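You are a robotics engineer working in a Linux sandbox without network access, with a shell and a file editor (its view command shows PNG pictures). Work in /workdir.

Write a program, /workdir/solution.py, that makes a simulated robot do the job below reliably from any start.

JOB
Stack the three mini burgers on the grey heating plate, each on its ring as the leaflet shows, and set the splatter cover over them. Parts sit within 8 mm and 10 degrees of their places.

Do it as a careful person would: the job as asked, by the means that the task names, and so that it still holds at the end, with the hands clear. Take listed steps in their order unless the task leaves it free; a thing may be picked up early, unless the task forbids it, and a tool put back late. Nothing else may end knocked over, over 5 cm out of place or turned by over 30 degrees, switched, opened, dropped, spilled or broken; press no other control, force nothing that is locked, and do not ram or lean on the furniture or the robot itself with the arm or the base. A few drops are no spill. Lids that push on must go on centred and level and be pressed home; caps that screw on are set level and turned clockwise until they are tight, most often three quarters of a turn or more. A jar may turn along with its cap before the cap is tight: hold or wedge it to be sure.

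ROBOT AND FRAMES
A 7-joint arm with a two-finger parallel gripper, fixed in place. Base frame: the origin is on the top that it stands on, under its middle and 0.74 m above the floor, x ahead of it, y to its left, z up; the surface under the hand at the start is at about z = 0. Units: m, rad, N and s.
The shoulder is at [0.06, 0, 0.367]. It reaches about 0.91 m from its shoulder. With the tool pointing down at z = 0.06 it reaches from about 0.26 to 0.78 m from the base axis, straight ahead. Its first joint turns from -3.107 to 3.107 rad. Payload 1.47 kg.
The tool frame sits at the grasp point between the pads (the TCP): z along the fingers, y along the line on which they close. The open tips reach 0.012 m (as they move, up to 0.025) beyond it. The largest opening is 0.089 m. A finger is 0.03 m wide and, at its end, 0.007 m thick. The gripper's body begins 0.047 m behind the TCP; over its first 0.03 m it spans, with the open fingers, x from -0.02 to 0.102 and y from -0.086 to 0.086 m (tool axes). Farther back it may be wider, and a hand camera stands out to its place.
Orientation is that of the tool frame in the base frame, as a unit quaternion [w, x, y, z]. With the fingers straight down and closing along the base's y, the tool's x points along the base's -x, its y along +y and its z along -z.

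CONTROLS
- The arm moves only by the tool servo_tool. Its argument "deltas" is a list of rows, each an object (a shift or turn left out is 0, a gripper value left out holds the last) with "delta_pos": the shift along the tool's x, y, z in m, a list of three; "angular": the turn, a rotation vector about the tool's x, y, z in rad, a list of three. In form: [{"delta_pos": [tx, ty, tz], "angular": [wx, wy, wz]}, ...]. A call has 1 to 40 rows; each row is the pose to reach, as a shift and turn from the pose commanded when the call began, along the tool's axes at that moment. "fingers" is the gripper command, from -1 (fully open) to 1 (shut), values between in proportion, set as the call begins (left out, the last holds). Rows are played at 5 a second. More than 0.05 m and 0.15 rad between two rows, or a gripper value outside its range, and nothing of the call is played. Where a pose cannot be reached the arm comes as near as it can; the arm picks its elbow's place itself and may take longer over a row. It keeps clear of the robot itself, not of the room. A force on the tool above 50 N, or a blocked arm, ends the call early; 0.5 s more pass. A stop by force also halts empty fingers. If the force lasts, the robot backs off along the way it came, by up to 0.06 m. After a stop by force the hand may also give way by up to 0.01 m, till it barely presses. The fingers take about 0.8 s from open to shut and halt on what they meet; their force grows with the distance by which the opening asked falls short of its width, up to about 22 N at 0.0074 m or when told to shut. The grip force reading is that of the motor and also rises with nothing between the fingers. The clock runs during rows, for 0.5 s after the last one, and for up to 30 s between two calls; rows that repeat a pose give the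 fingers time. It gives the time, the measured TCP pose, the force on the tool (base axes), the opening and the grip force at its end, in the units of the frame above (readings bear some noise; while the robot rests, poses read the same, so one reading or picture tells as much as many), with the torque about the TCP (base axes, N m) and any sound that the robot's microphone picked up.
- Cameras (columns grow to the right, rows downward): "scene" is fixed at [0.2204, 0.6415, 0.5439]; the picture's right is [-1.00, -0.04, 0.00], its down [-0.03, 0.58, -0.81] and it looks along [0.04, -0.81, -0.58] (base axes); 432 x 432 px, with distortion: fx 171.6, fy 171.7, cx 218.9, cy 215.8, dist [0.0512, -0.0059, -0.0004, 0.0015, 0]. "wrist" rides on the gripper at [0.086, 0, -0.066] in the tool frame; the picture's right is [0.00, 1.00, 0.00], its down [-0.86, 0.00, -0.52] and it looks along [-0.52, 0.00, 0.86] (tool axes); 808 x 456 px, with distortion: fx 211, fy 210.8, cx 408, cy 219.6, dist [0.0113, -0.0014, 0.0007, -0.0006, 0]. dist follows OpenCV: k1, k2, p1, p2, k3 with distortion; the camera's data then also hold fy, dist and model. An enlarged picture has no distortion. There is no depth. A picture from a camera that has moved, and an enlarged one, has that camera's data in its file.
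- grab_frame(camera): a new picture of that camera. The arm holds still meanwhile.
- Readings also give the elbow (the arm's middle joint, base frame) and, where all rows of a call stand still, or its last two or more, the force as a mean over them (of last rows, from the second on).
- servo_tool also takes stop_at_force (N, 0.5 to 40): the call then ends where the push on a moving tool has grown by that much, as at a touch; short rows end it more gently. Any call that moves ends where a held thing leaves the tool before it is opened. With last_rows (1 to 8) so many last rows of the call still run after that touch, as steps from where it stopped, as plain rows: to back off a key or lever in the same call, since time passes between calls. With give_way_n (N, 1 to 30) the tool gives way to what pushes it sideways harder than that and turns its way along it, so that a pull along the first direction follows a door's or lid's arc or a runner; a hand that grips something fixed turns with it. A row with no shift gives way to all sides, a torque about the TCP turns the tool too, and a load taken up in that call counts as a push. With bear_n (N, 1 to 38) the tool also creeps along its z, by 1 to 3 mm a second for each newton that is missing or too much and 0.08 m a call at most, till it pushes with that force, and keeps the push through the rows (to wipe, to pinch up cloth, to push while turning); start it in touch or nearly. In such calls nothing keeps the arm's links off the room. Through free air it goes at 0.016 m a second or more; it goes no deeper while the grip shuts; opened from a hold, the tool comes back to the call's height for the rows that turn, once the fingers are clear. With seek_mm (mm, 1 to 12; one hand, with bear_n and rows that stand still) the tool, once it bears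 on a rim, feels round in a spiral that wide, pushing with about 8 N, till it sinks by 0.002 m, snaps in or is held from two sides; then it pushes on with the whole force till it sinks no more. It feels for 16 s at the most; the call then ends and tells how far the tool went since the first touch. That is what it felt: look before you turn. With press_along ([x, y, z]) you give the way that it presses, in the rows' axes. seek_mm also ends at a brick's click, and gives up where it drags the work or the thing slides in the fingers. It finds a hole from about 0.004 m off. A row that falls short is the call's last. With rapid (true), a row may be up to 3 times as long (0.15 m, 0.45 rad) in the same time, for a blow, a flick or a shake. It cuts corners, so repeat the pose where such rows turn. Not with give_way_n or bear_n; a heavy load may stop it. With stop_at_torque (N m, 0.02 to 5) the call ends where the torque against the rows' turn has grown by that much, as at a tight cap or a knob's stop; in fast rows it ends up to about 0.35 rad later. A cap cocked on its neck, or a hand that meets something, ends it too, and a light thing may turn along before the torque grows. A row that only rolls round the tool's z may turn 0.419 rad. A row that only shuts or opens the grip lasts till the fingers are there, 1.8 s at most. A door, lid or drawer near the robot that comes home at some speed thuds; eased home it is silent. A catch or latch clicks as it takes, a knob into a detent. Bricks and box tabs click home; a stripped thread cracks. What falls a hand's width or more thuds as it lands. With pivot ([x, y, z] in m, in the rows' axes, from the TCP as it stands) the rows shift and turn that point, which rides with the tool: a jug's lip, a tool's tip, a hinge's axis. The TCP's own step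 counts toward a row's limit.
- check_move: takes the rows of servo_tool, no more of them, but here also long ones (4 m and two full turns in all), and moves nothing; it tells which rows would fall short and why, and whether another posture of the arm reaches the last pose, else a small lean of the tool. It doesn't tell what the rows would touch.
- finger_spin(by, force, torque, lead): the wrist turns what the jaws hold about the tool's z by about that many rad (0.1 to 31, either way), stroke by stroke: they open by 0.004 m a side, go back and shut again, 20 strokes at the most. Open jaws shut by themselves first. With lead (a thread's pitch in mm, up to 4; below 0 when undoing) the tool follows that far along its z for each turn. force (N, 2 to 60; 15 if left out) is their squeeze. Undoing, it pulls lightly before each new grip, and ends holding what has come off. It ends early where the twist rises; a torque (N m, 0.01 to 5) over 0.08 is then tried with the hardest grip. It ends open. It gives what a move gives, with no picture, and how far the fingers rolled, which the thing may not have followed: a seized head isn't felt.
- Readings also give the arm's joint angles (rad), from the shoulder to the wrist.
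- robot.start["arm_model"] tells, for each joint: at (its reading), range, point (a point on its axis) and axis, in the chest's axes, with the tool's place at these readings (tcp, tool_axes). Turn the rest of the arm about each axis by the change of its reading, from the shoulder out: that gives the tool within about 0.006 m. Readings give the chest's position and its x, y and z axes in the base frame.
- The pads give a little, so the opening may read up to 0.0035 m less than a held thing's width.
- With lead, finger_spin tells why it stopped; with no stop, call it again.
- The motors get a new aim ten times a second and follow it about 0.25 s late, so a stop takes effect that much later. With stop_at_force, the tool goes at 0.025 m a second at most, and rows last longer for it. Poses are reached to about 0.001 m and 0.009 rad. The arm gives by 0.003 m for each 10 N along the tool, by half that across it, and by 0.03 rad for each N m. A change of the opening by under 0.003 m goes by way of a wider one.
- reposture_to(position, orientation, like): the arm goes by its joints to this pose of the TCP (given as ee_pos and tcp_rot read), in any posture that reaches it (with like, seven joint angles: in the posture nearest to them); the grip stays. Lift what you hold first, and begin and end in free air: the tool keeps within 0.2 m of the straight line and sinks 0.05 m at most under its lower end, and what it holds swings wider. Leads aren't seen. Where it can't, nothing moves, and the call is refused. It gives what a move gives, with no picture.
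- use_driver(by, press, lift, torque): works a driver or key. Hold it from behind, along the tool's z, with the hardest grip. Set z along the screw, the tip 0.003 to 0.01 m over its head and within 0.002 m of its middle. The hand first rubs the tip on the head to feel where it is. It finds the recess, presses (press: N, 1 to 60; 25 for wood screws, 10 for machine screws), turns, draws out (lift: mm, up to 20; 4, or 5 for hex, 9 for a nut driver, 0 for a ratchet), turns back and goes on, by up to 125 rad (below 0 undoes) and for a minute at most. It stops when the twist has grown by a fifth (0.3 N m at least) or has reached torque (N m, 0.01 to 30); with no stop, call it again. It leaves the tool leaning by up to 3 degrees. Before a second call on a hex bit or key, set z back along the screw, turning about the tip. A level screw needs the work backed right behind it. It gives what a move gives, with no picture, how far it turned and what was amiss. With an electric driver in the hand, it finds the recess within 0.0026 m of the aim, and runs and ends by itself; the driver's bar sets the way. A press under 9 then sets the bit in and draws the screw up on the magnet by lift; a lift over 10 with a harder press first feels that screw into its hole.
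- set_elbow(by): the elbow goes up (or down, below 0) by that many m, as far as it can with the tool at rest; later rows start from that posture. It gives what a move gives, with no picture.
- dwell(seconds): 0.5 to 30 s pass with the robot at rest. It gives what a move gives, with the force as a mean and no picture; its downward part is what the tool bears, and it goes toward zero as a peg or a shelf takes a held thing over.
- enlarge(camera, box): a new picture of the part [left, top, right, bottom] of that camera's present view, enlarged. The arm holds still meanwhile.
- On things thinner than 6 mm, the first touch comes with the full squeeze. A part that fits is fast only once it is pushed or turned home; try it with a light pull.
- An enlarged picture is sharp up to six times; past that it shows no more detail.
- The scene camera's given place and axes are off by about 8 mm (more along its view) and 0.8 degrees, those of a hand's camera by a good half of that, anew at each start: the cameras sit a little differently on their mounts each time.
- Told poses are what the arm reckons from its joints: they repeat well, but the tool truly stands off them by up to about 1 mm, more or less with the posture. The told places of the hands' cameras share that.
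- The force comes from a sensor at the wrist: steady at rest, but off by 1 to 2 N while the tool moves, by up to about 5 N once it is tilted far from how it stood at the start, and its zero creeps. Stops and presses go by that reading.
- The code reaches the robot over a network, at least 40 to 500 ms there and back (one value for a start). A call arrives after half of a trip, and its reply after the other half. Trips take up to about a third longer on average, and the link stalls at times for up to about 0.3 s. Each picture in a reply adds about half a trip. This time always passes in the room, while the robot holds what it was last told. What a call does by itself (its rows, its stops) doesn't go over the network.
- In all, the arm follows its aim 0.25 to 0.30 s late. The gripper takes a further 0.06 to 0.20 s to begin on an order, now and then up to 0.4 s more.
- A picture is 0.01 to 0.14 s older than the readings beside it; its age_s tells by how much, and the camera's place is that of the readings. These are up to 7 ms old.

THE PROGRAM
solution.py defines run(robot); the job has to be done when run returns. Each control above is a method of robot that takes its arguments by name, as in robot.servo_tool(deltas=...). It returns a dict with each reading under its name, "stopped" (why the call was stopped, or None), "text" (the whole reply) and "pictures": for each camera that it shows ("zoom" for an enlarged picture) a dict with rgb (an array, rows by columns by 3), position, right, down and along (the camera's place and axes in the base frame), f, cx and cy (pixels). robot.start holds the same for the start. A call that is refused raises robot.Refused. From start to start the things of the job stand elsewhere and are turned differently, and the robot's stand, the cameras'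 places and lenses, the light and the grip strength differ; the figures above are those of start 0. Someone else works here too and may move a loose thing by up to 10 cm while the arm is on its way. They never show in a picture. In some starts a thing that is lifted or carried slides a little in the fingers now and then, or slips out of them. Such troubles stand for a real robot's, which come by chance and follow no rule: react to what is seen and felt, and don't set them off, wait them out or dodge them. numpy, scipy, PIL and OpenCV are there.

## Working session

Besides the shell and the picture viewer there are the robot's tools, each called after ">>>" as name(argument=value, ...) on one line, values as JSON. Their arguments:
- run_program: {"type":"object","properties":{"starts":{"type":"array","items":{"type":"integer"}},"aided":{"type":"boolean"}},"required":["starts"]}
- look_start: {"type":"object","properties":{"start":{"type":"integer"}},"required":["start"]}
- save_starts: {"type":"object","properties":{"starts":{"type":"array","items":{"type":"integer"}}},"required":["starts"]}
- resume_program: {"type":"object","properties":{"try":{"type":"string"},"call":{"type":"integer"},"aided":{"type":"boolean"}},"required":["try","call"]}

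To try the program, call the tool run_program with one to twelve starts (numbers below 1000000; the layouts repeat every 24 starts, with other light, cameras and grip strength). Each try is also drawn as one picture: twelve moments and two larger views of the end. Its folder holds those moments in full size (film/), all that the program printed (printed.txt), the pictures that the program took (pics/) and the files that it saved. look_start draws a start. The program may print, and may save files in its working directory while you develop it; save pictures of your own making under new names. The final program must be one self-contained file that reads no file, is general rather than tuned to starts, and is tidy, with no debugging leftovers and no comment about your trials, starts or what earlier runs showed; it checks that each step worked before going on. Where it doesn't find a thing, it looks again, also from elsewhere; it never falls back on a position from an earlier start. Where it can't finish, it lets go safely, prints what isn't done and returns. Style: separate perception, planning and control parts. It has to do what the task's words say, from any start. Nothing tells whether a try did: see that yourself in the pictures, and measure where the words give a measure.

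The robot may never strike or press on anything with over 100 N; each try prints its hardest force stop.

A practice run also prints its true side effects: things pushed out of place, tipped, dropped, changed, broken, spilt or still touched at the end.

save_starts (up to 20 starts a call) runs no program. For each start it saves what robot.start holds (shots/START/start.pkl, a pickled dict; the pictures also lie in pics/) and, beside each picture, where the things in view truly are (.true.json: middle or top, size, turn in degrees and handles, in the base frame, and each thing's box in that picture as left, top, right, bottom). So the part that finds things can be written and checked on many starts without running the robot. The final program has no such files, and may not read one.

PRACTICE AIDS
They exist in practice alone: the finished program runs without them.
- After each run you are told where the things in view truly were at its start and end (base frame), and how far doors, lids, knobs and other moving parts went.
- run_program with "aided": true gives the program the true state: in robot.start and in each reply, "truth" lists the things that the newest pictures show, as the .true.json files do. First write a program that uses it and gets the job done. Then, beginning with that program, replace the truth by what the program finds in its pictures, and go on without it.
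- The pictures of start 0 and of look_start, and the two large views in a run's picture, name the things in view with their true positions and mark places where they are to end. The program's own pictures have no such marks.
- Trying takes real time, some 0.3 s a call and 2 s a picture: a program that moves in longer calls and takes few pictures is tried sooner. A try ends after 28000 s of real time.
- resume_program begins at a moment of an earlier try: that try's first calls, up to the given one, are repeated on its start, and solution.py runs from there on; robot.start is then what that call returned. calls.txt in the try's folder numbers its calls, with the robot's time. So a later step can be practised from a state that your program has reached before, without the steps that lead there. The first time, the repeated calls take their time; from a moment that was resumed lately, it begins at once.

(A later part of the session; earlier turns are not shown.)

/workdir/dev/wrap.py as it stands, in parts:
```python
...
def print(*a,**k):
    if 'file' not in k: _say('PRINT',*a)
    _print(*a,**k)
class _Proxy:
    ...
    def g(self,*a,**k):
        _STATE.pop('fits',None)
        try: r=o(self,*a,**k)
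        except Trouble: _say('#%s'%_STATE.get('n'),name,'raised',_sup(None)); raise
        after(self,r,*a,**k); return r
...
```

```bash
cd /workdir && grep -B4 -A4 -h "STOP.*force" runs/021_start50/dev.txt runs/021_start104/dev.txt | cut -c1-220; grep -h "PRINT\|REFUSED" runs/021*/dev.txt | cut -c1-150 | sort -k2 | uniq -c -f1 | head -20
```

```text
 688.9 #548 find bun base 1 True at [0.302  0.0499 0.0144] tilt 19 ERR [ 0.   1.9 -0.6] true tilt 18 sup 0.80 sight 1.00
 688.9 #548 find bun base 2 True at [0.3025 0.0493 0.0136] tilt 18 ERR [ 0.5  1.3 -1.4] true tilt 18 sup 0.78 sight 1.00
 688.9 grip twist 1.13 lean 0.00 in hand [ 0.   0.  24.9]
 699.9 #554 STOP servo_tool stopped in row 1: the held thing left the tool; the commanded pose is now the measured one None [0.1, -1.3, 6.2]
 701.9 #556 STOP servo_tool stopped in row 1: the force on the tool passed its limit at 50 N (the readings are from after the stop); the commanded pose is now the measured one None [-0.1, -0.3, 4.7]
 704.0 SQ 9.0 bun_base 6 6 ask 46.4 47.7/2.7 51.2/9.3 46.0/12.8 ^ 47.3/1.1L 46.8/1.1 v 46.4/0.4L
 711.1 SQ 9.0 bun_base 6 7 ask 46.4 46.8/1.0 46.8/1.4 46.8/1.0 ^ 46.0/0.1 46.0/0.0
 713.9 #566 find bun base 1 True at [0.3006 0.0507 0.0145] tilt 17 ERR [1.6 1.7 1.5] true tilt 17 sup 0.77 sight 1.00
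 716.7 #569 find bun base 1 True at [0.2998 0.0522 0.0146] tilt 20 ERR [0.8 3.2 1.6] true tilt 17 sup 0.72 sight 1.00
 716.7 #569 find bun base 2 True at [0.2998 0.0511 0.013 ] tilt 19 ERR [0.8 2.1 0. ] true tilt 17 sup 0.72 sight 1.00
 716.7 grip twist 1.42 lean 0.00 in hand [-0.   0.  25.7]
 728.2 #575 STOP servo_tool stopped in row 1: the held thing left the tool; the commanded pose is now the measured one None [-0.2, -0.1, 0.2]
 730.4 #577 STOP servo_tool stopped in row 1: the force on the tool passed its limit at 50 N (the readings are from after the stop); the commanded pose is now the measured one None [-1.1, 0.0, 5.5]
 732.5 SQ 9.0 bun_base 6 8 ask 46.4 48.3/0.0 46.4/13.4 49.1/10.1 ^ 48.1/0.1L 46.4/0.9 v 47.7/2.1L
 737.3 #582 STOP servo_tool stopped in row 1: the held thing left the tool; the commanded pose is now the measured one None [-0.1, -0.6, -0.1]
 739.6 SQ 9.0 bun_base 6 9 ask 46.4 47.3/1.9 47.3/2.3 47.3/1.2 ^ 46.0/0.1L 46.0/0.0
 740.6 cpu 30.445404979
--
 161.1 #117 STOP servo_tool stopped in row 3: the held thing left the tool; the commanded pose is now the measured one None [0.0, 0.1, -0.7]
 169.2 SQ 2.5 tomato_slice 0 7 ask 50.5 51.2/1.4L 51.2/0.7 50.8/1.1 ^ 51.2/0.4 51.2/1.3 v 50.8/0.8
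 176.8 SQ 2.5 tomato_slice 0 8 ask 50.5 50.8/1.0 50.8/1.0 50.8/1.3 ^ 50.8/0.5 50.8/0.9 v 50.8/0.3
 178.9 #131 STOP servo_tool stopped in row 3: the held thing left the tool; the commanded pose is now the measured one None [0.1, 0.1, -0.4]
 184.1 #136 STOP servo_tool stopped in row 1: the force on the tool passed its limit at 50 N (the readings are from after the stop); the commanded pose is now the measured one None [0.0, 0.1, 0.0]
 185.2 SQ 2.5 tomato_slice 0 9 ask 50.5 50.8/0.7L 51.2/1.1 50.8/1.0 ^ 50.8/0.7 50.8/1.0 v 50.8/1.2L
 193.5 #143 find bun top 1 True at [0.2601 0.256  0.0221] tilt 0 ERR [-0.9 -1.   0.1] true tilt 1 sup 0.98 sight 1.00
 196.6 #146 find bun top 1 True at [0.261  0.2561 0.0222] tilt 0 ERR [-0.  -0.9  0.2] true tilt 1 sup 0.83 sight 1.00
 196.6 #146 find bun top 2 True at [0.2606 0.256  0.0224] tilt 0 ERR [-0.4 -1.   0.4] true tilt 1 sup 0.98 sight 1.00
```

```bash
cd /workdir; cat src/g_plan.py
```

```text
# =============================================================================
# Planning
# =============================================================================

SHOULDER = np.array([0.06, 0.0])
# The turns (in degrees) and leans of the hand that are tried for a grip: coarsely, then finely.
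GRIP_GRIDS = ((15, np.arange(-4, 6) * 0.15), (6, np.arange(-9, 13) * 0.075))
TIP_GAP = 0.0025        # between the fingertips and the underside of the part they hold
LEAST_ROOM = 0.001      # between the hand and anything else, beyond that thing's berth
SPARE_OPENING = 0.016
LOOK_HEIGHT = 0.10
ABOVE = 0.04
HOVER = 0.05
COVER_HOVER = 0.09


def hand_down(position, yaw, lean=0.0):
    """The pose of a hand that points down with its camera toward yaw; lean raises the camera."""
    return level_pose(*position, yaw) @ make_pose(turn=(0, -lean, 0)) @ np.diag([1, -1, -1, 1.0])


def hand_out(bearing, radius, z, lean=0.0):
    """A hand at this bearing and distance from the shoulder, with its camera outside."""
    x, y = SHOULDER + radius * np.array([np.cos(bearing), np.sin(bearing)])
    return hand_down((x, y, z), bearing, lean)


def bearing_of(pose):
    return float(np.arctan2(pose[1, 3] - SHOULDER[1], pose[0, 3] - SHOULDER[0]))


def twist_of(tool):
    """How far the wrist is turned from having the camera outside."""
    return wrap(yaw_of(tool) - bearing_of(tool))


def raised(pose, height):
    return shifted(pose, (0, 0, height))


def backed(tool, way):
    """A tool pose drawn back along the fingers."""
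    return tool @ make_pose((0, 0, -way))


@lru_cache(maxsize=None)
def hand_points(opening):
    """Points on the fingers and on the gripper's body, in the tool frame."""
    z, inner, outer = np.array(finger_sections(opening))[::-1].T
    xs = np.linspace(-FINGER_WIDTH / 2, FINGER_WIDTH / 2, 5)
    fingers = [lattice(xs, np.outer((-1, 1), (np.interp(level, z, inner),
                                              np.interp(level, z, outer))).ravel(), [level])
               for level in [*(z[-1] - np.array([0, 0.005, 0.012, 0.024, 0.036, 0.048])), PALM, z[0]]]
    body = [rectangle(most - least, width, level, 0.016) + ((least + most) / 2, 0, 0)
            for level, least, most, width in HAND_SLICES]
    palm = lattice((-0.005, 0.018), np.linspace(-0.04, 0.04, 5), [HAND_SLICES[0][0]])
    return np.vstack(fingers + body + [palm])


def body_points(kind):
    """Points on a carried thing, in its own frame."""
    _, _, _, length, width, height, _ = kind.boxes[0]
    return np.vstack([circle(width / 2, z, 16) if kind.round else rectangle(length, width, z, 0.015)
                      for z in (0, height)])


def turns(axis, angles):
    """The rotations about the y (1) or z (2) axis by these angles."""
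    return Rotation.from_rotvec(np.outer(angles, np.eye(3)[axis])).as_matrix()


def unit(vectors):
    return vectors / np.linalg.norm(vectors, axis=-1, keepdims=True)


def roll_and_bend(rotations):
    """The angles of rotations that are a turn about z and then one about y."""
    return (np.arctan2(-rotations[:, 0, 1], rotations[:, 1, 1]),
            np.arctan2(-rotations[:, 2, 0], rotations[:, 2, 2]))


class Kinematics:
    """The arm's chain of joints. Standing straight, they turn about z and y by turns."""

    def __init__(self, start):
        model, chest = start["arm_model"], np.array(start["chest position"])
        self.home, self.limits = np.array(model["at"]), np.array(model["range"])
        self.points, self.axes = np.array(model["point"]) + chest, unit(np.array(model["axis"]))
        self.tool = make_pose(np.array(model["tcp"]) + chest, turn_of(np.array(model["tool_axes"]).T))
        self.straight, points = self.chain(np.zeros(7))
        self.shoulder = points[1]
        self.upper_arm, self.forearm, self.hand = np.diff(
            [points[1], points[3], points[5], self.straight[:3, 3]], axis=0)

    def chain(self, joints):
        """The tool's pose, and a point on each joint's axis."""
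        pose, points = np.eye(4), []
        for point, axis, angle in zip(self.points, self.axes, joints - self.home):
            points.append(pose[:3, :3] @ point + pose[:3, 3])
            turn = make_pose(turn=axis * angle)
            turn[:3, 3] = point - turn[:3, :3] @ point
            pose = pose @ turn
        return pose @ self.tool, np.array(points)

    def postures(self, tool):
        """The elbow-up joint angles that reach a pose, one row for each roll of the last joint."""
        q7 = wrap(np.arange(120) * np.pi / 60 - twist_of(tool))
        hand = tool[:3, :3] @ self.straight[:3, :3].T @ turns(2, -q7)
        span = tool[:3, 3] - hand @ self.hand - self.shoulder
        along, hinge = unit(span), hand[:, :, 1]
        (upper, fore), (upper_angle, fore_angle) = zip(*[
            (np.hypot(x, z), np.arctan2(x, z)) for x, _, z in (self.upper_arm, self.forearm)])
        with np.errstate(invalid="ignore"):
            q4 = np.arccos(((span ** 2).sum(1) - upper ** 2 - fore ** 2) / (2 * upper * fore))
            q4 = np.where(np.isnan(q4), -9.0, q4 + upper_angle - fore_angle)
            x, _, z = (self.upper_arm + turns(1, q4) @ self.forearm).T
            span_angle = np.arctan2(x, z)
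            # The elbow swings round the span till the forearm is square to the wrist's hinge.
            square = np.cross(along, hinge)
            cosine = -(along * hinge).sum(1) / np.tan(q4 - span_angle) / np.linalg.norm(square, axis=1)
            sine = np.sqrt(1 - cosine ** 2) * np.where(square[:, 2] < 0, 1, -1)
        down = cosine[:, None] * np.cross(unit(square), along) + sine[:, None] * unit(square)
        valid = np.isfinite(sine) & (q4 > 0) & (down[:, 2] < 0)
        frames = np.stack([down, np.cross(along, down), along], -1)[valid]
        hand, q4, q7 = hand[valid], q4[valid], q7[valid]
        if not valid.any():
            return np.empty((0, 7))
        arm = frames @ turns(1, -span_angle[valid])
        q3 = wrap(np.arctan2(arm[:, 2, 1], -arm[:, 2, 0]), np.pi)
        q1, q2 = roll_and_bend(arm @ turns(2, -q3))
        q5, q6 = roll_and_bend((arm @ turns(1, q4)).transpose(0, 2, 1) @ hand)
        joints = np.c_[q1, q2, q3, q4, q5, q6, q7]
        return joints[np.all((joints > self.limits[:, 0] + 0.08) & (joints < self.limits[:, 1] - 0.08), 1)]

    def solve(self, tool, like=None):
        """The easiest joint angles that reach a pose, not far from those given, or None."""
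        postures = self.postures(tool)
        cost = strain_of(postures) + (0 if like is None else 0.15 * np.abs(postures - like).sum(1))
        return postures[cost.argmin()] if len(postures) else None


def strain_of(joints):
    """Dislike of an elbow swung aside, a rolled wrist, and an arm that is all folded or stretched."""
    _, q2, q3, q4, q5, _, _ = np.abs(joints).T
    return (q3 * (0.2 + 2 * q2) + 0.1 * q5 + 5 * np.maximum(0, q4 - 2.97) + 2 * np.maximum(0, 0.9 - q4))


def is_like(joints, other):
    """Whether the arm gets from one posture to the other without a swing of its elbow or wrist."""
    return other is None or np.abs(joints - other)[1:6].max() < 0.8 and abs(joints[6] - other[6]) < 1.2


@dataclass
class Load:
    """A thing in the hand, and its pose in the tool frame."""
    thing: Thing
    pose: np.ndarray


class Planner:
    """Chooses grips, ways to set things down, viewpoints and routes that keep clear of the scene."""

    def __init__(self, kinematics, scene):
        self.kinematics, self.scene = kinematics, scene
        self.shunned = []       # tool poses at which something has gone wrong

    def room(self, tool, opening, load=None, but=None):
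        """The clearance of the hand, with its load, at a pose."""
        points = hand_points(round(opening, 3))
        if load is not None:
            points = np.vstack([points, transform(load.pose, body_points(load.thing.kind))])
        return self.scene.clearance(transform(tool, points), load.thing if load else but)

    def arm_room(self, joints):
        """The clearance of the forearm and the wrist."""
        points = self.kinematics.chain(joints)[1]
        balls = np.vstack([np.linspace(points[3], points[4], 5), np.linspace(points[5], points[6], 3)])
        return self.scene.clearance(balls, radii=0.06)

    def strain(self, *tools):
        """How awkward it is to pass through these poses in one posture; endless if it cannot be."""
        worst, last = 0.0, None
        for tool in tools:
            joints = self.kinematics.solve(tool, last)
            if joints is None or self.arm_room(joints) < 0 or not is_like(joints, last):
                return np.inf
            failures = sum(shift < 0.02 and turn < 0.2
                           for shift, turn in (difference(tool, other) for other in self.shunned))
            worst, last = max(worst, strain_of(joints) + failures), joints
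        return worst

    def cheapest(self, options, thing, place, lift, leave, later=lambda key: 0.0):
        """The best of some (cost, tool pose, key) options for holding a thing at a place.

        The fingers must be able to open and shut there. The hand, full or empty, must be able
        to come and go as leave tells. A pose may be lifted a little to clear what lies under the
        fingertips. later tells by an option's key what it will cost afterwards.
        Returns the cost and the pose.
        """
        shut, wide = thing.kind.width, thing.kind.width + SPARE_OPENING
        least = min(LEAST_ROOM, thing.kind.height / 8)
        best = (np.inf, None)
        for cost, lowest, key in sorted(options, key=lambda option: option[0]):
            if cost >= best[0]:
                break
            cost += later(key)
            height = 0.0
            while height <= lift and cost < best[0]:
                tool = shifted(lowest, place[:3, 2] * height)
                lack = least - min(self.room(tool, opening, but=thing) for opening in (shut, wide))
                if lack < 0:
                    break
                height += max(lack + 0.0001, 0.0007)
            else:
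                continue
            load = Load(thing, inverse(tool) @ place)
            room = min(self.room(leave(tool, way), wide, load if way > 0.02 else None, thing)
                       for way in (0.005, 0.015, 0.03, HOVER, 0.07, 0.09))
            cost += 100 * height + 100 * max(0, 0.006 - room)
            if room > least and cost < best[0]:
                cost += self.strain(leave(tool, HOVER), tool)
                if cost < best[0]:
                    best = (cost, tool)
        return best

    def grip(self, thing, goal=None, near=None):
        """The tool pose for gripping a thing so that it can be set down on a goal, or None."""
        kind = thing.kind
        gap, lift = TIP_GAP, min(0.004, kind.height - TIP_GAP - 0.004)
        if kind is COVER:
            gap += KNOB_FOOT
        elif kind is CHEDDAR:
            gap, lift = -TIP_GAP, TIP_GAP + 0.002

        @lru_cache(maxsize=None)
        def later(key):
            if goal is None:
                return 0.0
            return self.set_down(Load(thing, inverse(grip_pose(kind, gap, *key))), goal)[0]

        for step, leans in GRIP_GRIDS:
            options = []
            for yaw, lean in itertools.product(np.radians(np.arange(0, 360, 90 if kind.square else step)),
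                                               leans):
                tool = thing.pose @ grip_pose(kind, gap, yaw, lean)
                cost = abs(lean) * (1.2 if lean > 0 else 1.6) + posture_cost(tool, near)
                if kind is COVER:
                    cost += abs(np.cos(yaw))
                options.append((cost, tool, (yaw if kind is COVER else 0.0, lean)))
            tool = self.cheapest(options, thing, thing.pose, lift, backed, later)[1]
            if tool is not None:
                return tool
        return None

    def set_down(self, load, goal, near=None):
        """The best tool pose for setting a load on a goal, turned as its shape allows, with its cost."""
        thing = load.thing
        step = 180 if thing.kind is COVER else 90 if thing.kind.square else 15
        tools = [goal @ level_pose(0, 0, 0, yaw) @ inverse(load.pose)
                 for yaw in np.radians(np.arange(0, 360, step))]
        options = [(posture_cost(tool, near), tool, None) for tool in tools]
        return self.cheapest(options, thing, goal, 0.006, raised)

    def viewpoint(self, tool, opening):
        """A pose above a grip, and aside if it can be, from which the thing shows at another angle."""
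        aside = [tool[:3, 1] * 0.06, tool[:3, 1] * -0.06, tool[:3, 0] * -0.05, np.zeros(3)]
        poses = [shifted(backed(tool, height), shift * (1, 1, 0))
                 for height in (LOOK_HEIGHT, LOOK_HEIGHT + 0.05, HOVER) for shift in aside]
        for pose in poses:
            if self.room(pose, opening) > 0.02 and self.strain(pose) < 0.5:
                return pose
        return backed(tool, HOVER)

    def parking_places(self, part):
        """The nearest places on bare table where a part is out of the way and easy to grip again."""
        cells = CELLS[::4, ::4][cv2.erode(self.scene.table.astype(np.uint8), np.ones((31, 31)),
                                          borderValue=0)[::4, ::4] > 0]
        radius = np.linalg.norm(cells[:, :2] - SHOULDER, axis=1)
        cells = cells[(radius > 0.25) & (radius < 0.62) & (cells[:, 0] > 0)]
        room = np.min([thing.distance(cells + (0, 0, 0.002)) - (0.05 if thing.kind.height > 0.05 else 0)
                       for thing in self.scene.things(but=part)], axis=0)
        cost = np.linalg.norm(cells - part.pose[:3, 3], axis=1) + 20 * np.maximum(0, 0.06 - room)
        return [level_pose(*cells[index]) for index in cost.argsort()[:40:8] if room[index] > 0.035]

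    def line_is_clear(self, start, goal, opening, load):
        """Whether a straight way is no tighter than its ends, or wide enough anyway."""
        count = int(np.linalg.norm(goal[:3, 3] - start[:3, 3]) / 0.015) + 3
        rooms = [self.room(between(start, goal, part), opening, load) for part in np.linspace(0, 1, count)]
        return min(rooms) > min(0.015, rooms[0], rooms[-1]) - 0.002

    def least_room(self, start, goal, opening, load):
        """The clearance that a sweep has to keep: a safe one, or nearly that at its ends."""
        return min(0.02, self.room(start, opening, load), self.room(goal, opening, load)) - 0.003

    def sweep_is_clear(self, start, goal, opening, load, least):
        for joints in np.linspace(start, goal, int(np.abs(goal - start).max() / 0.07) + 3):
            if self.room(self.kinematics.chain(joints)[0], opening, load) < least \
                    or self.arm_room(joints) < min(0.0, self.arm_room(start) - 0.002):
                return False
        return True

    def routes(self, joints, goal, opening, load):
        """Clear routes to a pose as lists of joint angles, the lowest first."""
        start, end = self.kinematics.chain(joints)[0], self.kinematics.solve(goal)
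        if end is None:
            return
        least = self.least_room(start, goal, opening, load)
        bearing = (bearing_of(start) + bearing_of(goal)) / 2
        turn = level_pose(0, 0, 0, -(twist_of(start) + twist_of(goal)) / 2)
        for z, upright in itertools.product((0.0, 0.13, 0.17, 0.22, 0.28, 0.34), (True, False)):
            first, last = ([] if z < pose[2, 3] + 0.01 else [raised(pose, z - pose[2, 3])] if upright
                           else [backed(pose, (pose[2, 3] - z) / pose[2, 2])] for pose in (start, goal))
            middles = [[]] + [[hand_out(bearing, radius, z) @ turn] for radius in (0.4, 0.3) if z]
            for middle in middles:
                vias = [self.kinematics.solve(pose, like) for poses, like in
                        ((first, joints), (middle, (joints + end) / 2), (last, end)) for pose in poses]
                route = [via for via in vias if via is not None] + [end]
                if all(self.sweep_is_clear(a, b, opening, load, least)
                       for a, b in zip([joints] + route, route)):
                    yield route


def grip_pose(kind, gap, yaw, lean):
    """The tool's pose in a thing's frame for a grip with the lowest point of the tips at gap."""
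    # A leaning finger meets the thing near the lower corner of its tip.
    along = min(FINGER_WIDTH / 2, 0.003 / max(1e-6, abs(np.sin(lean))))
    contact = (np.sign(lean) * (along - FINGER_WIDTH / 2), 0, tip_reach(kind.width))
    return hand_down((0, 0, gap + along * abs(np.sin(lean))), yaw, lean) @ make_pose(np.negative(contact))


def posture_cost(tool, near):
    """Dislike of a twisted or sideways tipped hand, and of leaving a pose already taken."""
    cost = 0.06 * twist_of(tool) ** 2 + 1.5 * abs(tool[2, 1])
    if near is not None:
        cost += 0.8 * np.linalg.norm(turn_of(inverse(near) @ tool))
    return cost
```

```bash
cd /workdir && cat src/d_fit.py src/f_scene.py
```

```text
# =============================================================================
# Perception: fitting outlines
# =============================================================================

STRIDE = 0.5        # pixels between the samples on a search line
FINGER_SHADOW = 0.007
TONE_STEPS = (0.04, 0.06, 0.15)


@dataclass
class Edges:
    """Points on a model, and where a view shows them along their search lines."""
    view: View
    points: np.ndarray
    pixels: np.ndarray
    normals: np.ndarray
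    noise: np.ndarray
    sought: int

    def errors(self, pose):
        seen = self.view.project(transform(pose, self.points))[0]
        return ((seen - self.pixels) * self.normals).sum(1) / self.noise


@dataclass
class Fit:
    pose: np.ndarray
    support: float      # the share of the outline in sight that lies on a fitting edge
    sight: float        # the share of the outline that is in sight
    cost: float


def silhouette(view, kind, pose, count):
    """Evenly spread points on the outline that a view has of a thing, and their outward normals."""
    pixels, depth = view.project(transform(pose, kind.outline))
    ahead = np.flatnonzero(depth > 0.02)
    if len(ahead) < 4:
        return np.empty((0, 3)), np.empty((0, 2))
    loop = ahead[cv2.convexHull(pixels[ahead].astype(np.float32), returnPoints=False).ravel()]
    corners = kind.outline[np.r_[loop, loop[0]]]
    sides = np.diff(pixels[np.r_[loop, loop[0]]], axis=0)
    ends = np.r_[0, np.cumsum(np.linalg.norm(np.diff(corners, axis=0), axis=1))]
    along = (np.arange(count) + 0.5) / count * ends[-1]
    points = np.stack([np.interp(along, ends, axis) for axis in corners.T], -1)
    sides = sides[np.searchsorted(ends, along) - 1]
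    return points, sides[:, ::-1] * (1, -1) / np.linalg.norm(sides, axis=1)[:, None]


def line_colours(view, pixels, normals, offsets):
    """The colours along the search lines, each the mean of three lines side by side."""
    lines = pixels[:, None] + offsets[:, None] * normals[:, None]
    across = (normals[:, ::-1] * (1, -1))[:, None]
    return sum(view.colours_at(lines + step * across) for step in (-1, 0, 1)) / 3


def common_shift(scores, offsets, normals, reach):
    """How far each line's edge lies out under the one shift of the picture that scores best."""
    steps = np.linspace(-reach, reach, 21)
    shifts = lattice(steps, steps, [0])[:, :2]
    outs = shifts[np.linalg.norm(shifts, axis=1) <= reach] @ normals.T
    columns = np.rint((outs - offsets[0]) / STRIDE).astype(int)
    return outs[scores[np.arange(len(normals)), columns].sum(1).argmax()]


def in_sight(view, kind, points, screens):
    """Which points on a thing's outline a view shows well."""
    if not len(points):
        return np.zeros(0, bool)
    x, y, z = np.abs(transform(inverse(view.tool), points)).T
    gripped = max(y.max(), z.max()) < kind.width / 2 + 0.02 and view.opening < kind.width + 0.004
    clear = view.shows(view.project(points)[0][None], not gripped, screens)[0]
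    if gripped:     # The fingers darken what lies next to them.
        clear &= (y < view.opening / 2 - FINGER_SHADOW) | (x > 0.023)
    return clear


def find_edges(view, kind, pose, reach, count, screens):
    """Searches across a thing's expected outline for where its colours end."""
    points, normals = silhouette(view, kind, pose, count)
    clear = in_sight(view, kind, transform(pose, points), screens)
    points, normals = points[clear], normals[clear]
    pixels, depth = view.project(transform(pose, points))
    if len(points) < 6:
        return Edges(view, points[:0], pixels[:0], normals[:0], depth[:0], 0)
    scale = view.focus[0] / np.median(depth)
    reach, band = max(2.0, reach * scale), int(max(2.5, 0.003 * scale) / STRIDE)
    half = int(reach / STRIDE) + band + 3
    offsets = np.arange(-half, half + 1) * STRIDE
    colours = line_colours(view, pixels, normals, offsets)
    tones = view.tones_of(colours)
    shares, aside = cv2.blur(colour_shares(tones), (band, 1)), band // 2 + 2
    inside, outside = (np.roll(share_of(shares, kind.colour), way, 1) for way in (aside, -aside))
    possible = inside + 0.75 * np.roll(share_of(shares, *kind.akin), aside, 1)
    contrast = np.linalg.norm((np.roll(tones, 2, 1) - np.roll(tones, -2, 1)) / TONE_STEPS, axis=2)
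    scores = np.clip(inside - outside + possible * contrast / (contrast + 2), 0, None)
    scores[:, np.abs(offsets) > reach] = 0
    expected = common_shift(scores, offsets, normals, reach)
    best = (scores / (1 + ((offsets - expected[:, None]) / (0.6 * reach)) ** 2)).argmax(1)
    found = offsets[best]
    change = np.linalg.norm(np.gradient(colours, axis=1), axis=2)
    for _ in range(3):
        weights = (change * np.exp(-((offsets - found[:, None]) / 2.0) ** 2)) ** 2 + 1e-9
        found = weights @ offsets / weights.sum(1)
    good = scores[np.arange(len(best)), best] > 0.4
    noise = 0.3 + 0.0003 * view.focus[0] / depth
    return Edges(view, points[good], (pixels + found[:, None] * normals)[good], normals[good],
                 noise[good], len(points))


def soften(errors):
    """Residuals that give far outliers little say, and a row of like edges less than its count."""
    return 0.5 * np.arcsinh(errors)


def fit_outline(views, kind, guess, spread, reach=0.008, screens=()):
    """The pose near a guess at which a thing's outline fits the views best.

    spread tells how far the guess may be off, along and about its own axes. The cover swings
    about its knob.
    """
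    count = 64 if kind in PARTS or kind is KNOB else 160
    spread, step = np.array(spread) * (1, 1, 1, 1, 1, not kind.round), np.zeros(6)
    pivot = TO_KNOB if kind is COVER else np.eye(4)

    def pose_at(step):
        return guess @ pivot @ make_pose(step[:3] * spread[:3], step[3:] * spread[3:]) @ inverse(pivot)

    def errors(step):
        pose = pose_at(step)
        return np.concatenate([each.errors(pose) for each in edges])

    for narrowing in (1, 0.6, 0.3):
        edges = [find_edges(view, kind, pose_at(step), max(0.002, reach * narrowing), count, screens)
                 for view in views]
        step = least_squares(lambda step: np.r_[soften(errors(step)), step], step,
                             method="lm", xtol=1e-3, ftol=1e-3).x
    left = errors(step)
    sought = max(1, sum(each.sought for each in edges))
    misfit = np.minimum(left ** 2, 6).sum() + 6 * (sought - len(left))
    return Fit(pose_at(step), float((np.abs(left) < 2).sum() / sought), sought / count / len(views),
               float(misfit / sought * 20 + step @ step))


def find_rings(view, plate, reach):
    """Searches across the plate's rings for their pale lines."""
    unit = np.tile(circle(1.0), (len(RING_PLACES), 1))
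    points = unit * RING_RADIUS + np.repeat(RING_PLACES, len(unit) // 3)[:, None] * (1, 0, 0)
    points[:, 2] = PLATE_FLOOR
    pixels, depth = view.project(transform(plate, points))
    outward = view.project(transform(plate, points + reach * unit))[0] - pixels
    tangents = view.project(transform(plate, points + 1e-4 * np.cross(unit, (0, 0, 1))))[0] - pixels
    normals = tangents[:, ::-1] * (1, -1) / (np.linalg.norm(tangents, axis=1)[:, None] + 1e-9)
    offsets = np.linspace(-1, 1, 41)
    colours = view.colours_at(pixels[:, None] + offsets[:, None] * outward[:, None])
    light = colours.mean(2)
    ground, peak = np.maximum(light[:, 0], light[:, -1]), light.max(1)
    weights = np.clip(light - (ground + peak)[:, None] / 2, 1e-9, None)
    found = pixels + (weights @ offsets / weights.sum(1))[:, None] * outward
    on_plate = share_of(colour_shares(view.tones_of(colours[:, [0, -1]])), PLATE.colour).min(1) > 0.3
    clear = view.shows(pixels[None])[0]
    good = clear & on_plate & (peak > 1.25 * ground)
    return Edges(view, points[good], found[good], normals[good], np.full(good.sum(), 0.25),
                 int(clear.sum()))


def fit_plate(views, guess, calibrate):
    """The plate's pose from its rings and outline; with calibrate, also the camera's true mount."""
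    camera = views[0].camera
    spread = np.array([0.02, 0.02, 0.1] + ([0.005] * 3 + [0.008] * 3 if calibrate else []))
    step = np.zeros(len(spread))

    def apply(step):
        x, y, yaw, *mount = step * spread
        if calibrate:
            camera.mount = make_pose(mount[:3], mount[3:])
        return guess @ level_pose(x, y, 0, yaw)

    def residuals(step):
        pose = apply(step)
        return np.concatenate([soften(each.errors(pose)) for each in rings]
                              + [0.4 * soften(each.errors(pose)) for each in outlines] + [step])

    for reach in (0.02, 0.012, 0.008, 0.005, 0.004, 0.003):
        pose = apply(step)
        rings = [find_rings(view, pose, reach) for view in views if reach < 0.01]
        outlines = [find_edges(view, PLATE, pose, reach, 160, ()) for view in views]
        step = least_squares(residuals, step, method="lm", xtol=1e-4, ftol=1e-4).x
    pose = apply(step)
    left = np.concatenate([each.errors(pose) for each in outlines])
    sought = max(1, sum(each.sought for each in outlines))
    return Fit(pose, float((np.abs(left) < 3).sum() / sought), sought / 160 / len(views), 0.0)


def read_dots(views, plate):
    """The plate's pose with x running from the ring with one dot to the ring with three."""
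    def lightness(end, side):
        dots = lattice(end * RING_PLACES[-1] + np.array([-DOT_PITCH, DOT_PITCH]),
                       [side * DOT_SIDE], [PLATE.height])
        values = []
        for view in views:
            pixels = view.project(transform(plate, dots))[0][None]
            tones = view.tones_of(view.colours_at(pixels))[view.shows(pixels)]
            values += list(share_of(colour_shares(tones), "white") * (tones[:, 2] > -0.4))
        return np.mean(values) if values else 0.0

    ahead, behind = (max(lightness(end, side) for side in (-1, 1)) for end in (1, -1))
    if abs(ahead - behind) < 0.25:
        raise Trouble("the plate's dots cannot be read")
    return plate if ahead > behind else plate @ level_pose(0, 0, 0, np.pi)


# =============================================================================
# Perception: the scene
# =============================================================================

ROUGH = (0.01, 0.01, 0.006, 0.12, 0.12, 0.3)        # spreads of a part's pose, as for FLAT
LEANING = (0.004, 0.004, 0.0007, 0.035, 0.035, 0.1)
ANYWHERE = (0.01, 0.01, 0.02, 0.3, 0.3, 0.3)
IN_HAND = (0.003, 0.0007, 0.0015, 0.03, 0.08, 0.03)
AT_KNOB = (0.001, 0.001, 0.0005, 0.002, 0.002, 0.1)  # spreads of the cover's pose
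HANGING = (0.002, 0.002, 0.003, 0.03, 0.015, 0.1)
FOUND = 0.45                                        # the least support of a fit that counts


class Scene:
    """What is known of the things on the table."""

    def __init__(self):
        self.stand = Thing(STAND, np.eye(4))
        self.plate = self.cover = self.leaflet = self.table = None
        self.boards, self.loose = [], []
        self.stacks = [[] for _ in RECIPES]

    def things(self, but=None):
        known = [self.stand, self.plate, self.cover, self.leaflet, *self.boards, *self.loose,
                 *(part for stack in self.stacks for part in stack)]
        return [thing for thing in known if thing is not None and thing is not but]

    def screens(self):
        """The corners of the tall things that hide others."""
        return [transform(thing.pose, thing.kind.outline)
                for thing in (self.stand, self.leaflet) if thing is not None]

    def clearance(self, points, but=None, radii=0.0):
        """How near these points, or balls round them, come to the table or to a thing."""
        least = np.min(points[:, 2] - radii)
        for thing in self.things(but):
            near = np.linalg.norm(points[:, :2] - thing.pose[:2, 3], axis=1) - radii
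            if near.min() < thing.kind.extent + min(least, 0.03):
                least = min(least, np.min(thing.distance(points) - radii))
        return float(least)

    def ground(self, points, but=None):
        """The height of whatever lies under these points."""
        return np.max([thing.heights(points) for thing in self.things(but)
                       if thing not in (self.stand, self.leaflet)], axis=0)

    def next_place(self, ring):
        """The pose for the next part on a ring."""
        height = PLATE_FLOOR + sum(part.kind.height for part in self.stacks[ring])
        return self.plate.pose @ make_pose((RING_PLACES[ring], 0, height))

    def lies_on_plate(self, part):
        foot = transform(part.pose, circle(part.kind.width / 2 + 0.004))
        return bool(self.plate.heights(foot).any())

    def move_plate(self, pose):
        """Takes note of a new pose of the plate, with the burgers on it."""
        change = pose @ inverse(self.plate.pose)
        for thing in [self.plate] + [part for stack in self.stacks for part in stack]:
            thing.pose = change @ thing.pose


def open_table(scene, chart):
    """The cells of the table that are not under the robot's stand."""
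    return chart.table() & (scene.stand.distance(CELLS) > 0)


def sight_plate(scene, views):
    """The plate's rough pose."""
    chart = Chart(views, PLATE_FLOOR, scene.screens())
    pose = find_slab(chart, PLATE, open_table(scene, chart))
    if pose is None:
        raise Trouble("the heating plate is not in sight")
    return pose


def read_furniture(scene, views):
    """Finds the table, the boards, the leaflet and the cover."""
    scene.leaflet = None
    chart = Chart(views, 0.006, scene.screens())
    scene.table, scene.boards = open_table(scene, chart), []
    for kind in (BUN_BOARD, FILLING_BOARD):
        pose = find_slab(chart, kind, scene.table)
        if pose is None:
            raise Trouble(f"the {kind.name} is not in sight")
        if kind is FILLING_BOARD:
            pose = turn_to_rail(chart, pose, scene)
        pose = fit_outline(views, kind, pose, FLAT, 0.012, scene.screens()).pose
        scene.boards.append(Thing(kind, level_pose(*pose[:2, 3], 0, yaw_of(pose))))
    bare = scene.table & np.all([thing.distance(CELLS) > 0.01
                                 for thing in [scene.plate] + scene.boards], axis=0)
    pose = find_leaflet(Chart(views, 0.0, scene.screens()), bare)
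    if pose is None:
        raise Trouble("the leaflet is not in sight")
    scene.leaflet = Thing(LEAFLET, fit_outline(views, PAGE, pose, FLAT, 0.012, scene.screens()).pose)


def turn_to_rail(chart, pose, scene):
    """The filling board's pose, turned by quarters till its rail lies under the cheddar."""
    cheese = CELLS[(chart.share(CHEDDAR.colour) > 0.5) & scene.table]

    def on_rail(pose):
        local = transform(inverse(pose), cheese)[:, :2] - (0, RAIL_PLACE)
        return (plan_distance(local, 0.26, CHEDDAR.width) < 0).sum()

    return max((pose @ level_pose(0, 0, 0, quarter * np.pi / 2) for quarter in range(4)), key=on_rail)


def read_cover(scene, views):
    pose = find_cover(views, scene.table, scene.screens())
    if pose is None:
        raise Trouble("the splatter cover is not in sight")
    scene.cover = Thing(COVER, pose)


def sight_parts(scene, views, z=0.018):
    """The parts that these views show, but for those in the burgers, best first."""
    parts = []
    for score, kind, pose in find_parts(Chart(views, z, scene.screens()), scene.table):
        stacked = any(stack[-1].kind is kind and ground_distance(stack[-1].pose, pose) < 0.045
                      for stack in scene.stacks if stack)
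        if score > 0.3 and not stacked:
            parts.append(Thing(kind, shifted(pose, (0, 0, z - kind.height * 0.7))))
    return parts


def read_parts(scene, views):
    """Lists the loose parts. Tells whether all that the burgers still need are among them."""
    wanted = Counter(kind for recipe, stack in zip(RECIPES, scene.stacks)
                     for kind in recipe[len(stack):])
    scene.loose = []
    for z in (0.018, 0.045, 0.075):
        for part in sight_parts(scene, views, z) if +wanted else ():
            known = any(ground_distance(part.pose, other.pose) < 0.03 for other in scene.loose)
            if wanted[part.kind] > 0 and not known and refit(scene, part, best_views(scene, views, part)):
                wanted[part.kind] -= 1
                scene.loose.append(part)
    return not +wanted


def follow_parts(scene, view):
    """Takes note of loose parts that a view shows at a new place."""
    for seen in sight_parts(scene, [view]):
        alike = sorted((part for part in scene.loose if part.kind is seen.kind),
                       key=lambda part: ground_distance(part.pose, seen.pose))
        if not alike or ground_distance(seen.pose, view.tool) > 0.25 \
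                or ground_distance(alike[0].pose, seen.pose) < 0.008:
            continue
        if not refit(scene, seen, [view], but=alike[0], least=0.65):
            continue
        for part in alike:
            distance = ground_distance(part.pose, seen.pose)
            if distance < 0.02 or distance < 0.2 and is_gone(scene, part, view):
                part.pose = seen.pose
                break


def is_gone(scene, part, view):
    """Whether a view shows a part's place without the part's colours."""
    points = transform(part.pose, circle(0.019, part.kind.height * 0.8))
    pixels = view.project(points)[0][None]
    shown = view.shows(pixels, screens=scene.screens())
    shares = colour_shares(view.tones_of(view.colours_at(pixels)))
    return shown.mean() > 0.3 and share_of(shares, part.kind.colour)[shown].mean() < 0.3


def has_moved(scene, goal, view, load):
    """Whether a view past a load shows that the burger or the plate under a goal has moved."""
    if not scene.plate.heights(goal[None, :3, 3])[0]:
        return False
    below, limit, screens = scene.plate, 0.012, scene.screens()
    if load.thing.kind is not COVER:
        screens.append(transform(view.tool @ load.pose, body_points(load.thing.kind)))
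        for stack in filter(None, scene.stacks):
            if ground_distance(stack[-1].pose, goal) < 0.02:
                below, limit = stack[-1], 0.004
    fit = fit_outline([view], below.kind, below.pose, FLAT, 0.008, screens)
    shift, turn = difference(fit.pose, below.pose)
    return fit.sight > 0.3 and (fit.support < 0.3 or shift > limit or turn > 10 * limit + 0.05)


def best_views(scene, views, thing, count=3):
    """The views that show a thing whole and from nearest above."""
    def quality(view):
        rim = view.project(transform(thing.pose, circle(0.03, 0.01)))[0]
        ray = view.pose[:3, 3] - thing.pose[:3, 3]
        return view.shows(rim[None], screens=scene.screens()).mean() ** 4 * ray[2] / (ray @ ray)

    return sorted(views, key=quality, reverse=True)[:count]


def rest_poses(scene, part, pose, but):
    """The ways in which a part near this pose can rest on what lies under it."""
    radius = part.kind.width / 2
    foot = np.vstack([circle(radius), circle(radius * 0.7, count=32), circle(radius * 0.3, count=12)])
    steps = np.linspace(-0.5, 0.5, 41)
    slopes = lattice(steps, steps, [0])
    shifts = np.vstack([np.zeros(3), circle(0.003, count=6), circle(0.006, count=8)])
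    middle = transform(pose, (0, 0, part.kind.height / 2))
    rests = []
    for heights in scene.ground(middle + shifts[:, None] + foot, but):
        levels = (heights - slopes @ foot.T).max(1)
        best = (levels + 0.002 * np.linalg.norm(slopes, axis=1)).argmin()
        if all(abs(levels[best] - z) > 0.002 or np.linalg.norm(slopes[best] - slope) > 0.08
               for z, slope in rests):
            rests.append((levels[best], slopes[best]))
    poses = []
    for z, slope in rests:
        tilt = make_pose(turn=np.cross(slope, (0, 0, 1)))
        foot_middle = middle - tilt[:3, 2] * part.kind.height / 2
        poses.append(shifted(tilt @ level_pose(0, 0, 0, yaw_of(pose)), (*foot_middle[:2], z)))
    return poses


def refit(scene, part, views, but=None, least=FOUND):
    """Corrects the pose of a part that lies within about a centimetre of it. Tells if it is there."""
    def fit(guess, spread, reach):
        return fit_outline(views, part.kind, guess, spread, reach, scene.screens())

    turns = np.radians((0, 30, 60) if part.kind.square else (0,))
    rough = min((fit(part.pose @ level_pose(0, 0, 0, turn), ROUGH, 0.012) for turn in turns),
                key=lambda each: each.cost)
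    best = min((fit(pose, LEANING if tilt_of(pose) > 0.01 else FLAT, 0.005)
                for pose in rest_poses(scene, part, rough.pose, but or part)),
               key=lambda each: each.cost)
    if len(views) > 1 and best.support < 0.7:
        free = fit(rough.pose, ANYWHERE, 0.008)
        if free.support > max(0.7, best.support + 0.2):
            best = free
    if best.support < least or best.sight < 0.2:
        return False
    part.pose = best.pose
    return True


def fit_turned(views, kind, guess, spread, screens=()):
    """The best fit of a thing that may be turned some degrees from a guess."""
    return min((fit_outline(views, kind, guess @ level_pose(0, 0, 0, turn), spread, 0.008, screens)
                for turn in ((0,) if kind.round else (0, -0.07, 0.07))), key=lambda fit: fit.cost)


def locate_held(view, kind, in_hand):
    """The pose of a held thing in the tool frame, corrected if the view shows it well."""
    # The spreads are meant along the tool's axes, so a part's frame is turned to match them.
    if kind is not COVER:
        turn = yaw_of(inverse(in_hand))
        in_hand = in_hand @ level_pose(0, 0, 0, turn - wrap(turn, np.pi / 2) * kind.square)
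    fit = fit_turned([view], kind, view.tool @ in_hand, HANGING if kind is COVER else IN_HAND)
    return inverse(view.tool) @ fit.pose if fit.support > FOUND else in_hand


def locate_cover(scene, views, guess):
    """The standing cover's pose, or None: its knob tells where it is, its outline how it is turned."""
    knob = fit_outline(views, KNOB, guess @ TO_KNOB, FLAT, 0.008, scene.screens())
    if knob.support < FOUND:
        return None
    fit = fit_turned(views, COVER, knob.pose @ inverse(TO_KNOB), AT_KNOB, scene.screens())
    return fit.pose if fit.support > 0.3 else None
```

```bash
cd /workdir && cat > /tmp/l.py <<'EOF'
import glob,collections,numpy as np
c=collections.Counter(); n=0; g=[]
for d in glob.glob('/workdir/runs/021*'):
    for l in open(d+'/dev.txt'):
        w=l.split()
        if len(w)>2 and w[1]=='SQ' and float(w[2])<=3:
            r=[x for x in w[8:] if '/' in x]; n+=1
            for i,x in enumerate(r):
                if 'L' in x: c[i]+=1
            if len(r)<6: c['lost']+=1
            g.append([float(x.rstrip('L').split('/')[1]) for x in r[:5]])
            if 'L' in r[3] or len(r)<6 or max(g[-1][1:])>2.5: print(d[-3:],l[10:].strip())
print(n,c); g=np.array(g); print(g.mean(0),g.std(0))
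EOF
python /tmp/l.py
```

```text
104 2.5 tomato_slice 0 0 ask 50.5 51.2/1.2L 51.2/0.9 51.2/0.4 ^ 51.2/0.6 51.2/0.2
104 2.5 tomato_slice 0 3 ask 50.5 50.4/1.4 50.4/0.1 50.4/0.3 ^ 50.4/0.5 50.4/0.2
104 2.5 tomato_slice 0 5 ask 50.5 51.2/3.0L 51.2/3.2 50.4/0.8 ^ 50.4/0.2 50.4/0.6 v 50.4/0.5
104 3.0 bun_top 3 8 ask 53.0 52.8/0.0 53.2/0.9 53.2/0.6 ^ 53.2/1.1L 53.2/1.1 v 53.2/0.5
104 3.0 bun_base 6 7 ask 52.4 52.8/1.0 52.8/0.8 52.8/1.2 ^ 52.8/0.3 52.8/0.3
t85 3.0 bun_top 1 7 ask 53.0 53.8/0.6 53.8/0.7 53.8/0.9 ^ 53.8/0.5 53.8/0.3
101 3.0 bun_top 2 4 ask 53.0 54.0/2.5L 53.1/0.9 53.1/0.3 ^ 53.1/0.7 53.1/0.3
101 3.0 bun_base 5 4 ask 52.4 52.5/0.8 52.5/0.2 52.5/0.6 ^ 52.5/0.5 52.5/0.3
101 3.0 bun_base 5 6 ask 52.4 51.7/1.0 51.7/0.7 51.7/0.9 ^ 51.7/0.5 51.7/0.3
101 3.0 bun_base 5 8 ask 52.4 53.1/0.7L 53.1/0.9 53.1/0.6 ^ 53.1/1.4 52.7/0.2
102 3.0 bun_top 1 4 ask 53.0 52.9/1.1L 52.9/0.5 52.9/0.8 ^ 52.9/0.2 52.9/0.3
102 3.0 bun_base 4 1 ask 52.4 52.9/0.4 52.9/1.1 52.9/1.2 ^ 52.4/0.9 52.4/0.1
102 3.0 bun_base 4 3 ask 52.4 52.9/1.6L 52.4/1.1 52.4/0.7 ^ 52.4/0.6 52.4/0.3
102 3.0 bun_base 4 8 ask 52.4 52.4/0.3 52.4/0.8 52.4/0.7 ^ 52.4/0.1 52.4/0.2
t99 3.0 bun_base 4 6 ask 52.4 52.7/0.3 52.7/1.3 52.7/0.5 ^ 52.7/1.2 52.7/0.1
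105 3.0 bun_top 2 3 ask 53.0 53.1/1.2 53.1/1.1 53.1/0.8 ^ 53.1/0.9 53.1/0.1
105 3.0 bun_top 2 4 ask 53.0 68.3/0.0L 53.1/5.3 54.1/1.0 ^ 53.1/0.1 53.1/0.1
105 3.0 bun_top 2 9 ask 53.0 53.6/0.5 53.6/0.5 53.6/0.8 ^ 53.6/0.8 53.6/0.1
105 3.0 bun_base 5 4 ask 52.4 52.4/0.9 52.4/0.6 52.4/1.2 ^ 52.4/0.4 52.4/0.3
105 3.0 bun_base 5 5 ask 52.4 52.9/0.5 52.9/0.7 52.4/0.6 ^ 52.4/0.5 52.4/0.1
t98 3.0 bun_base 4 1 ask 52.4 52.8/1.0 52.8/0.4 52.8/0.8 ^ 52.8/0.2 52.8/0.3
t98 3.0 bun_base 4 4 ask 52.4 52.4/0.7 52.4/1.1 52.4/1.0 ^ 52.4/0.9 52.4/0.3
t98 3.0 bun_base 4 5 ask 52.4 52.8/1.3 52.8/0.8 52.8/0.4 ^ 52.8/0.1 52.8/0.1
t97 2.5 tomato_slice 0 1 ask 50.5 50.8/1.1 50.8/0.7 50.8/0.8 ^ 50.8/0.1 50.8/0.2
t97 3.0 bun_top 3 2 ask 53.0 53.2/0.1 53.6/0.9 53.6/1.2 ^ 53.6/0.8 53.2/0.2
t97 3.0 bun_top 3 3 ask 53.0 53.2/1.2L 53.2/0.9 53.2/0.6 ^ 53.2/0.9 53.2/0.1
t59 3.0 bun_top 2 6 ask 53.0 53.3/0.4 53.3/0.3 53.3/0.8 ^ 53.3/1.0 52.8/0.1
t59 3.0 bun_base 5 8 ask 52.4 52.5/1.4 52.5/0.6 52.5/1.1 ^ 52.5/1.5 52.5/0.2
t49 3.0 bun_top 2 1 ask 53.0 53.2/0.2 53.2/0.6 53.2/1.1 ^ 53.2/0.8 52.9/0.2
t49 3.0 bun_top 2 2 ask 53.0 53.2/0.7 53.2/1.0 53.2/1.1 ^ 53.2/1.1 53.2/0.3
t49 3.0 bun_top 2 4 ask 53.0 53.5/1.3 53.5/0.8 53.5/0.7 ^ 52.9/0.1 52.9/0.2
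t49 3.0 bun_top 2 6 ask 53.0 53.5/0.2 53.5/1.1 53.5/0.6 ^ 53.5/1.1 53.5/0.3
t49 3.0 bun_base 5 1 ask 52.4 55.7/0.9 52.4/0.6 52.4/0.7 ^ 52.4/0.7L 52.4/0.6 v 52.4/0.9
t49 3.0 bun_base 5 3 ask 52.4 53.2/0.8L 53.2/0.6 53.2/0.7 ^ 53.2/0.1 53.2/0.2
t49 3.0 bun_base 5 4 ask 52.4 52.4/0.7 52.4/0.8 52.4/1.3 ^ 52.4/0.6 52.4/0.3
t49 3.0 bun_base 5 5 ask 52.4 52.4/0.9 52.4/1.0 52.4/0.6 ^ 52.4/0.2 52.4/0.3
t49 3.0 bun_base 5 8 ask 52.4 53.2/2.4L 52.4/0.0 52.4/0.9 ^ 52.4/0.7 52.4/0.3
t50 3.0 bun_top 2 9 ask 53.0 54.0/1.4 54.0/1.1 54.0/1.2 ^ 54.0/0.7 54.0/0.1
t50 3.0 bun_base 5 6 ask 52.4 52.7/0.9L 52.7/0.9 52.7/0.5 ^ 52.7/0.6 52.7/0.1
260 Counter({0: 65, 'lost': 36, 5: 25, 3: 2})
[0.99115385 0.88384615 0.87461538 0.75076923 0.74846154] [0.71055139 0.45763671 0.33805132 0.33894546 0.33345156]
```

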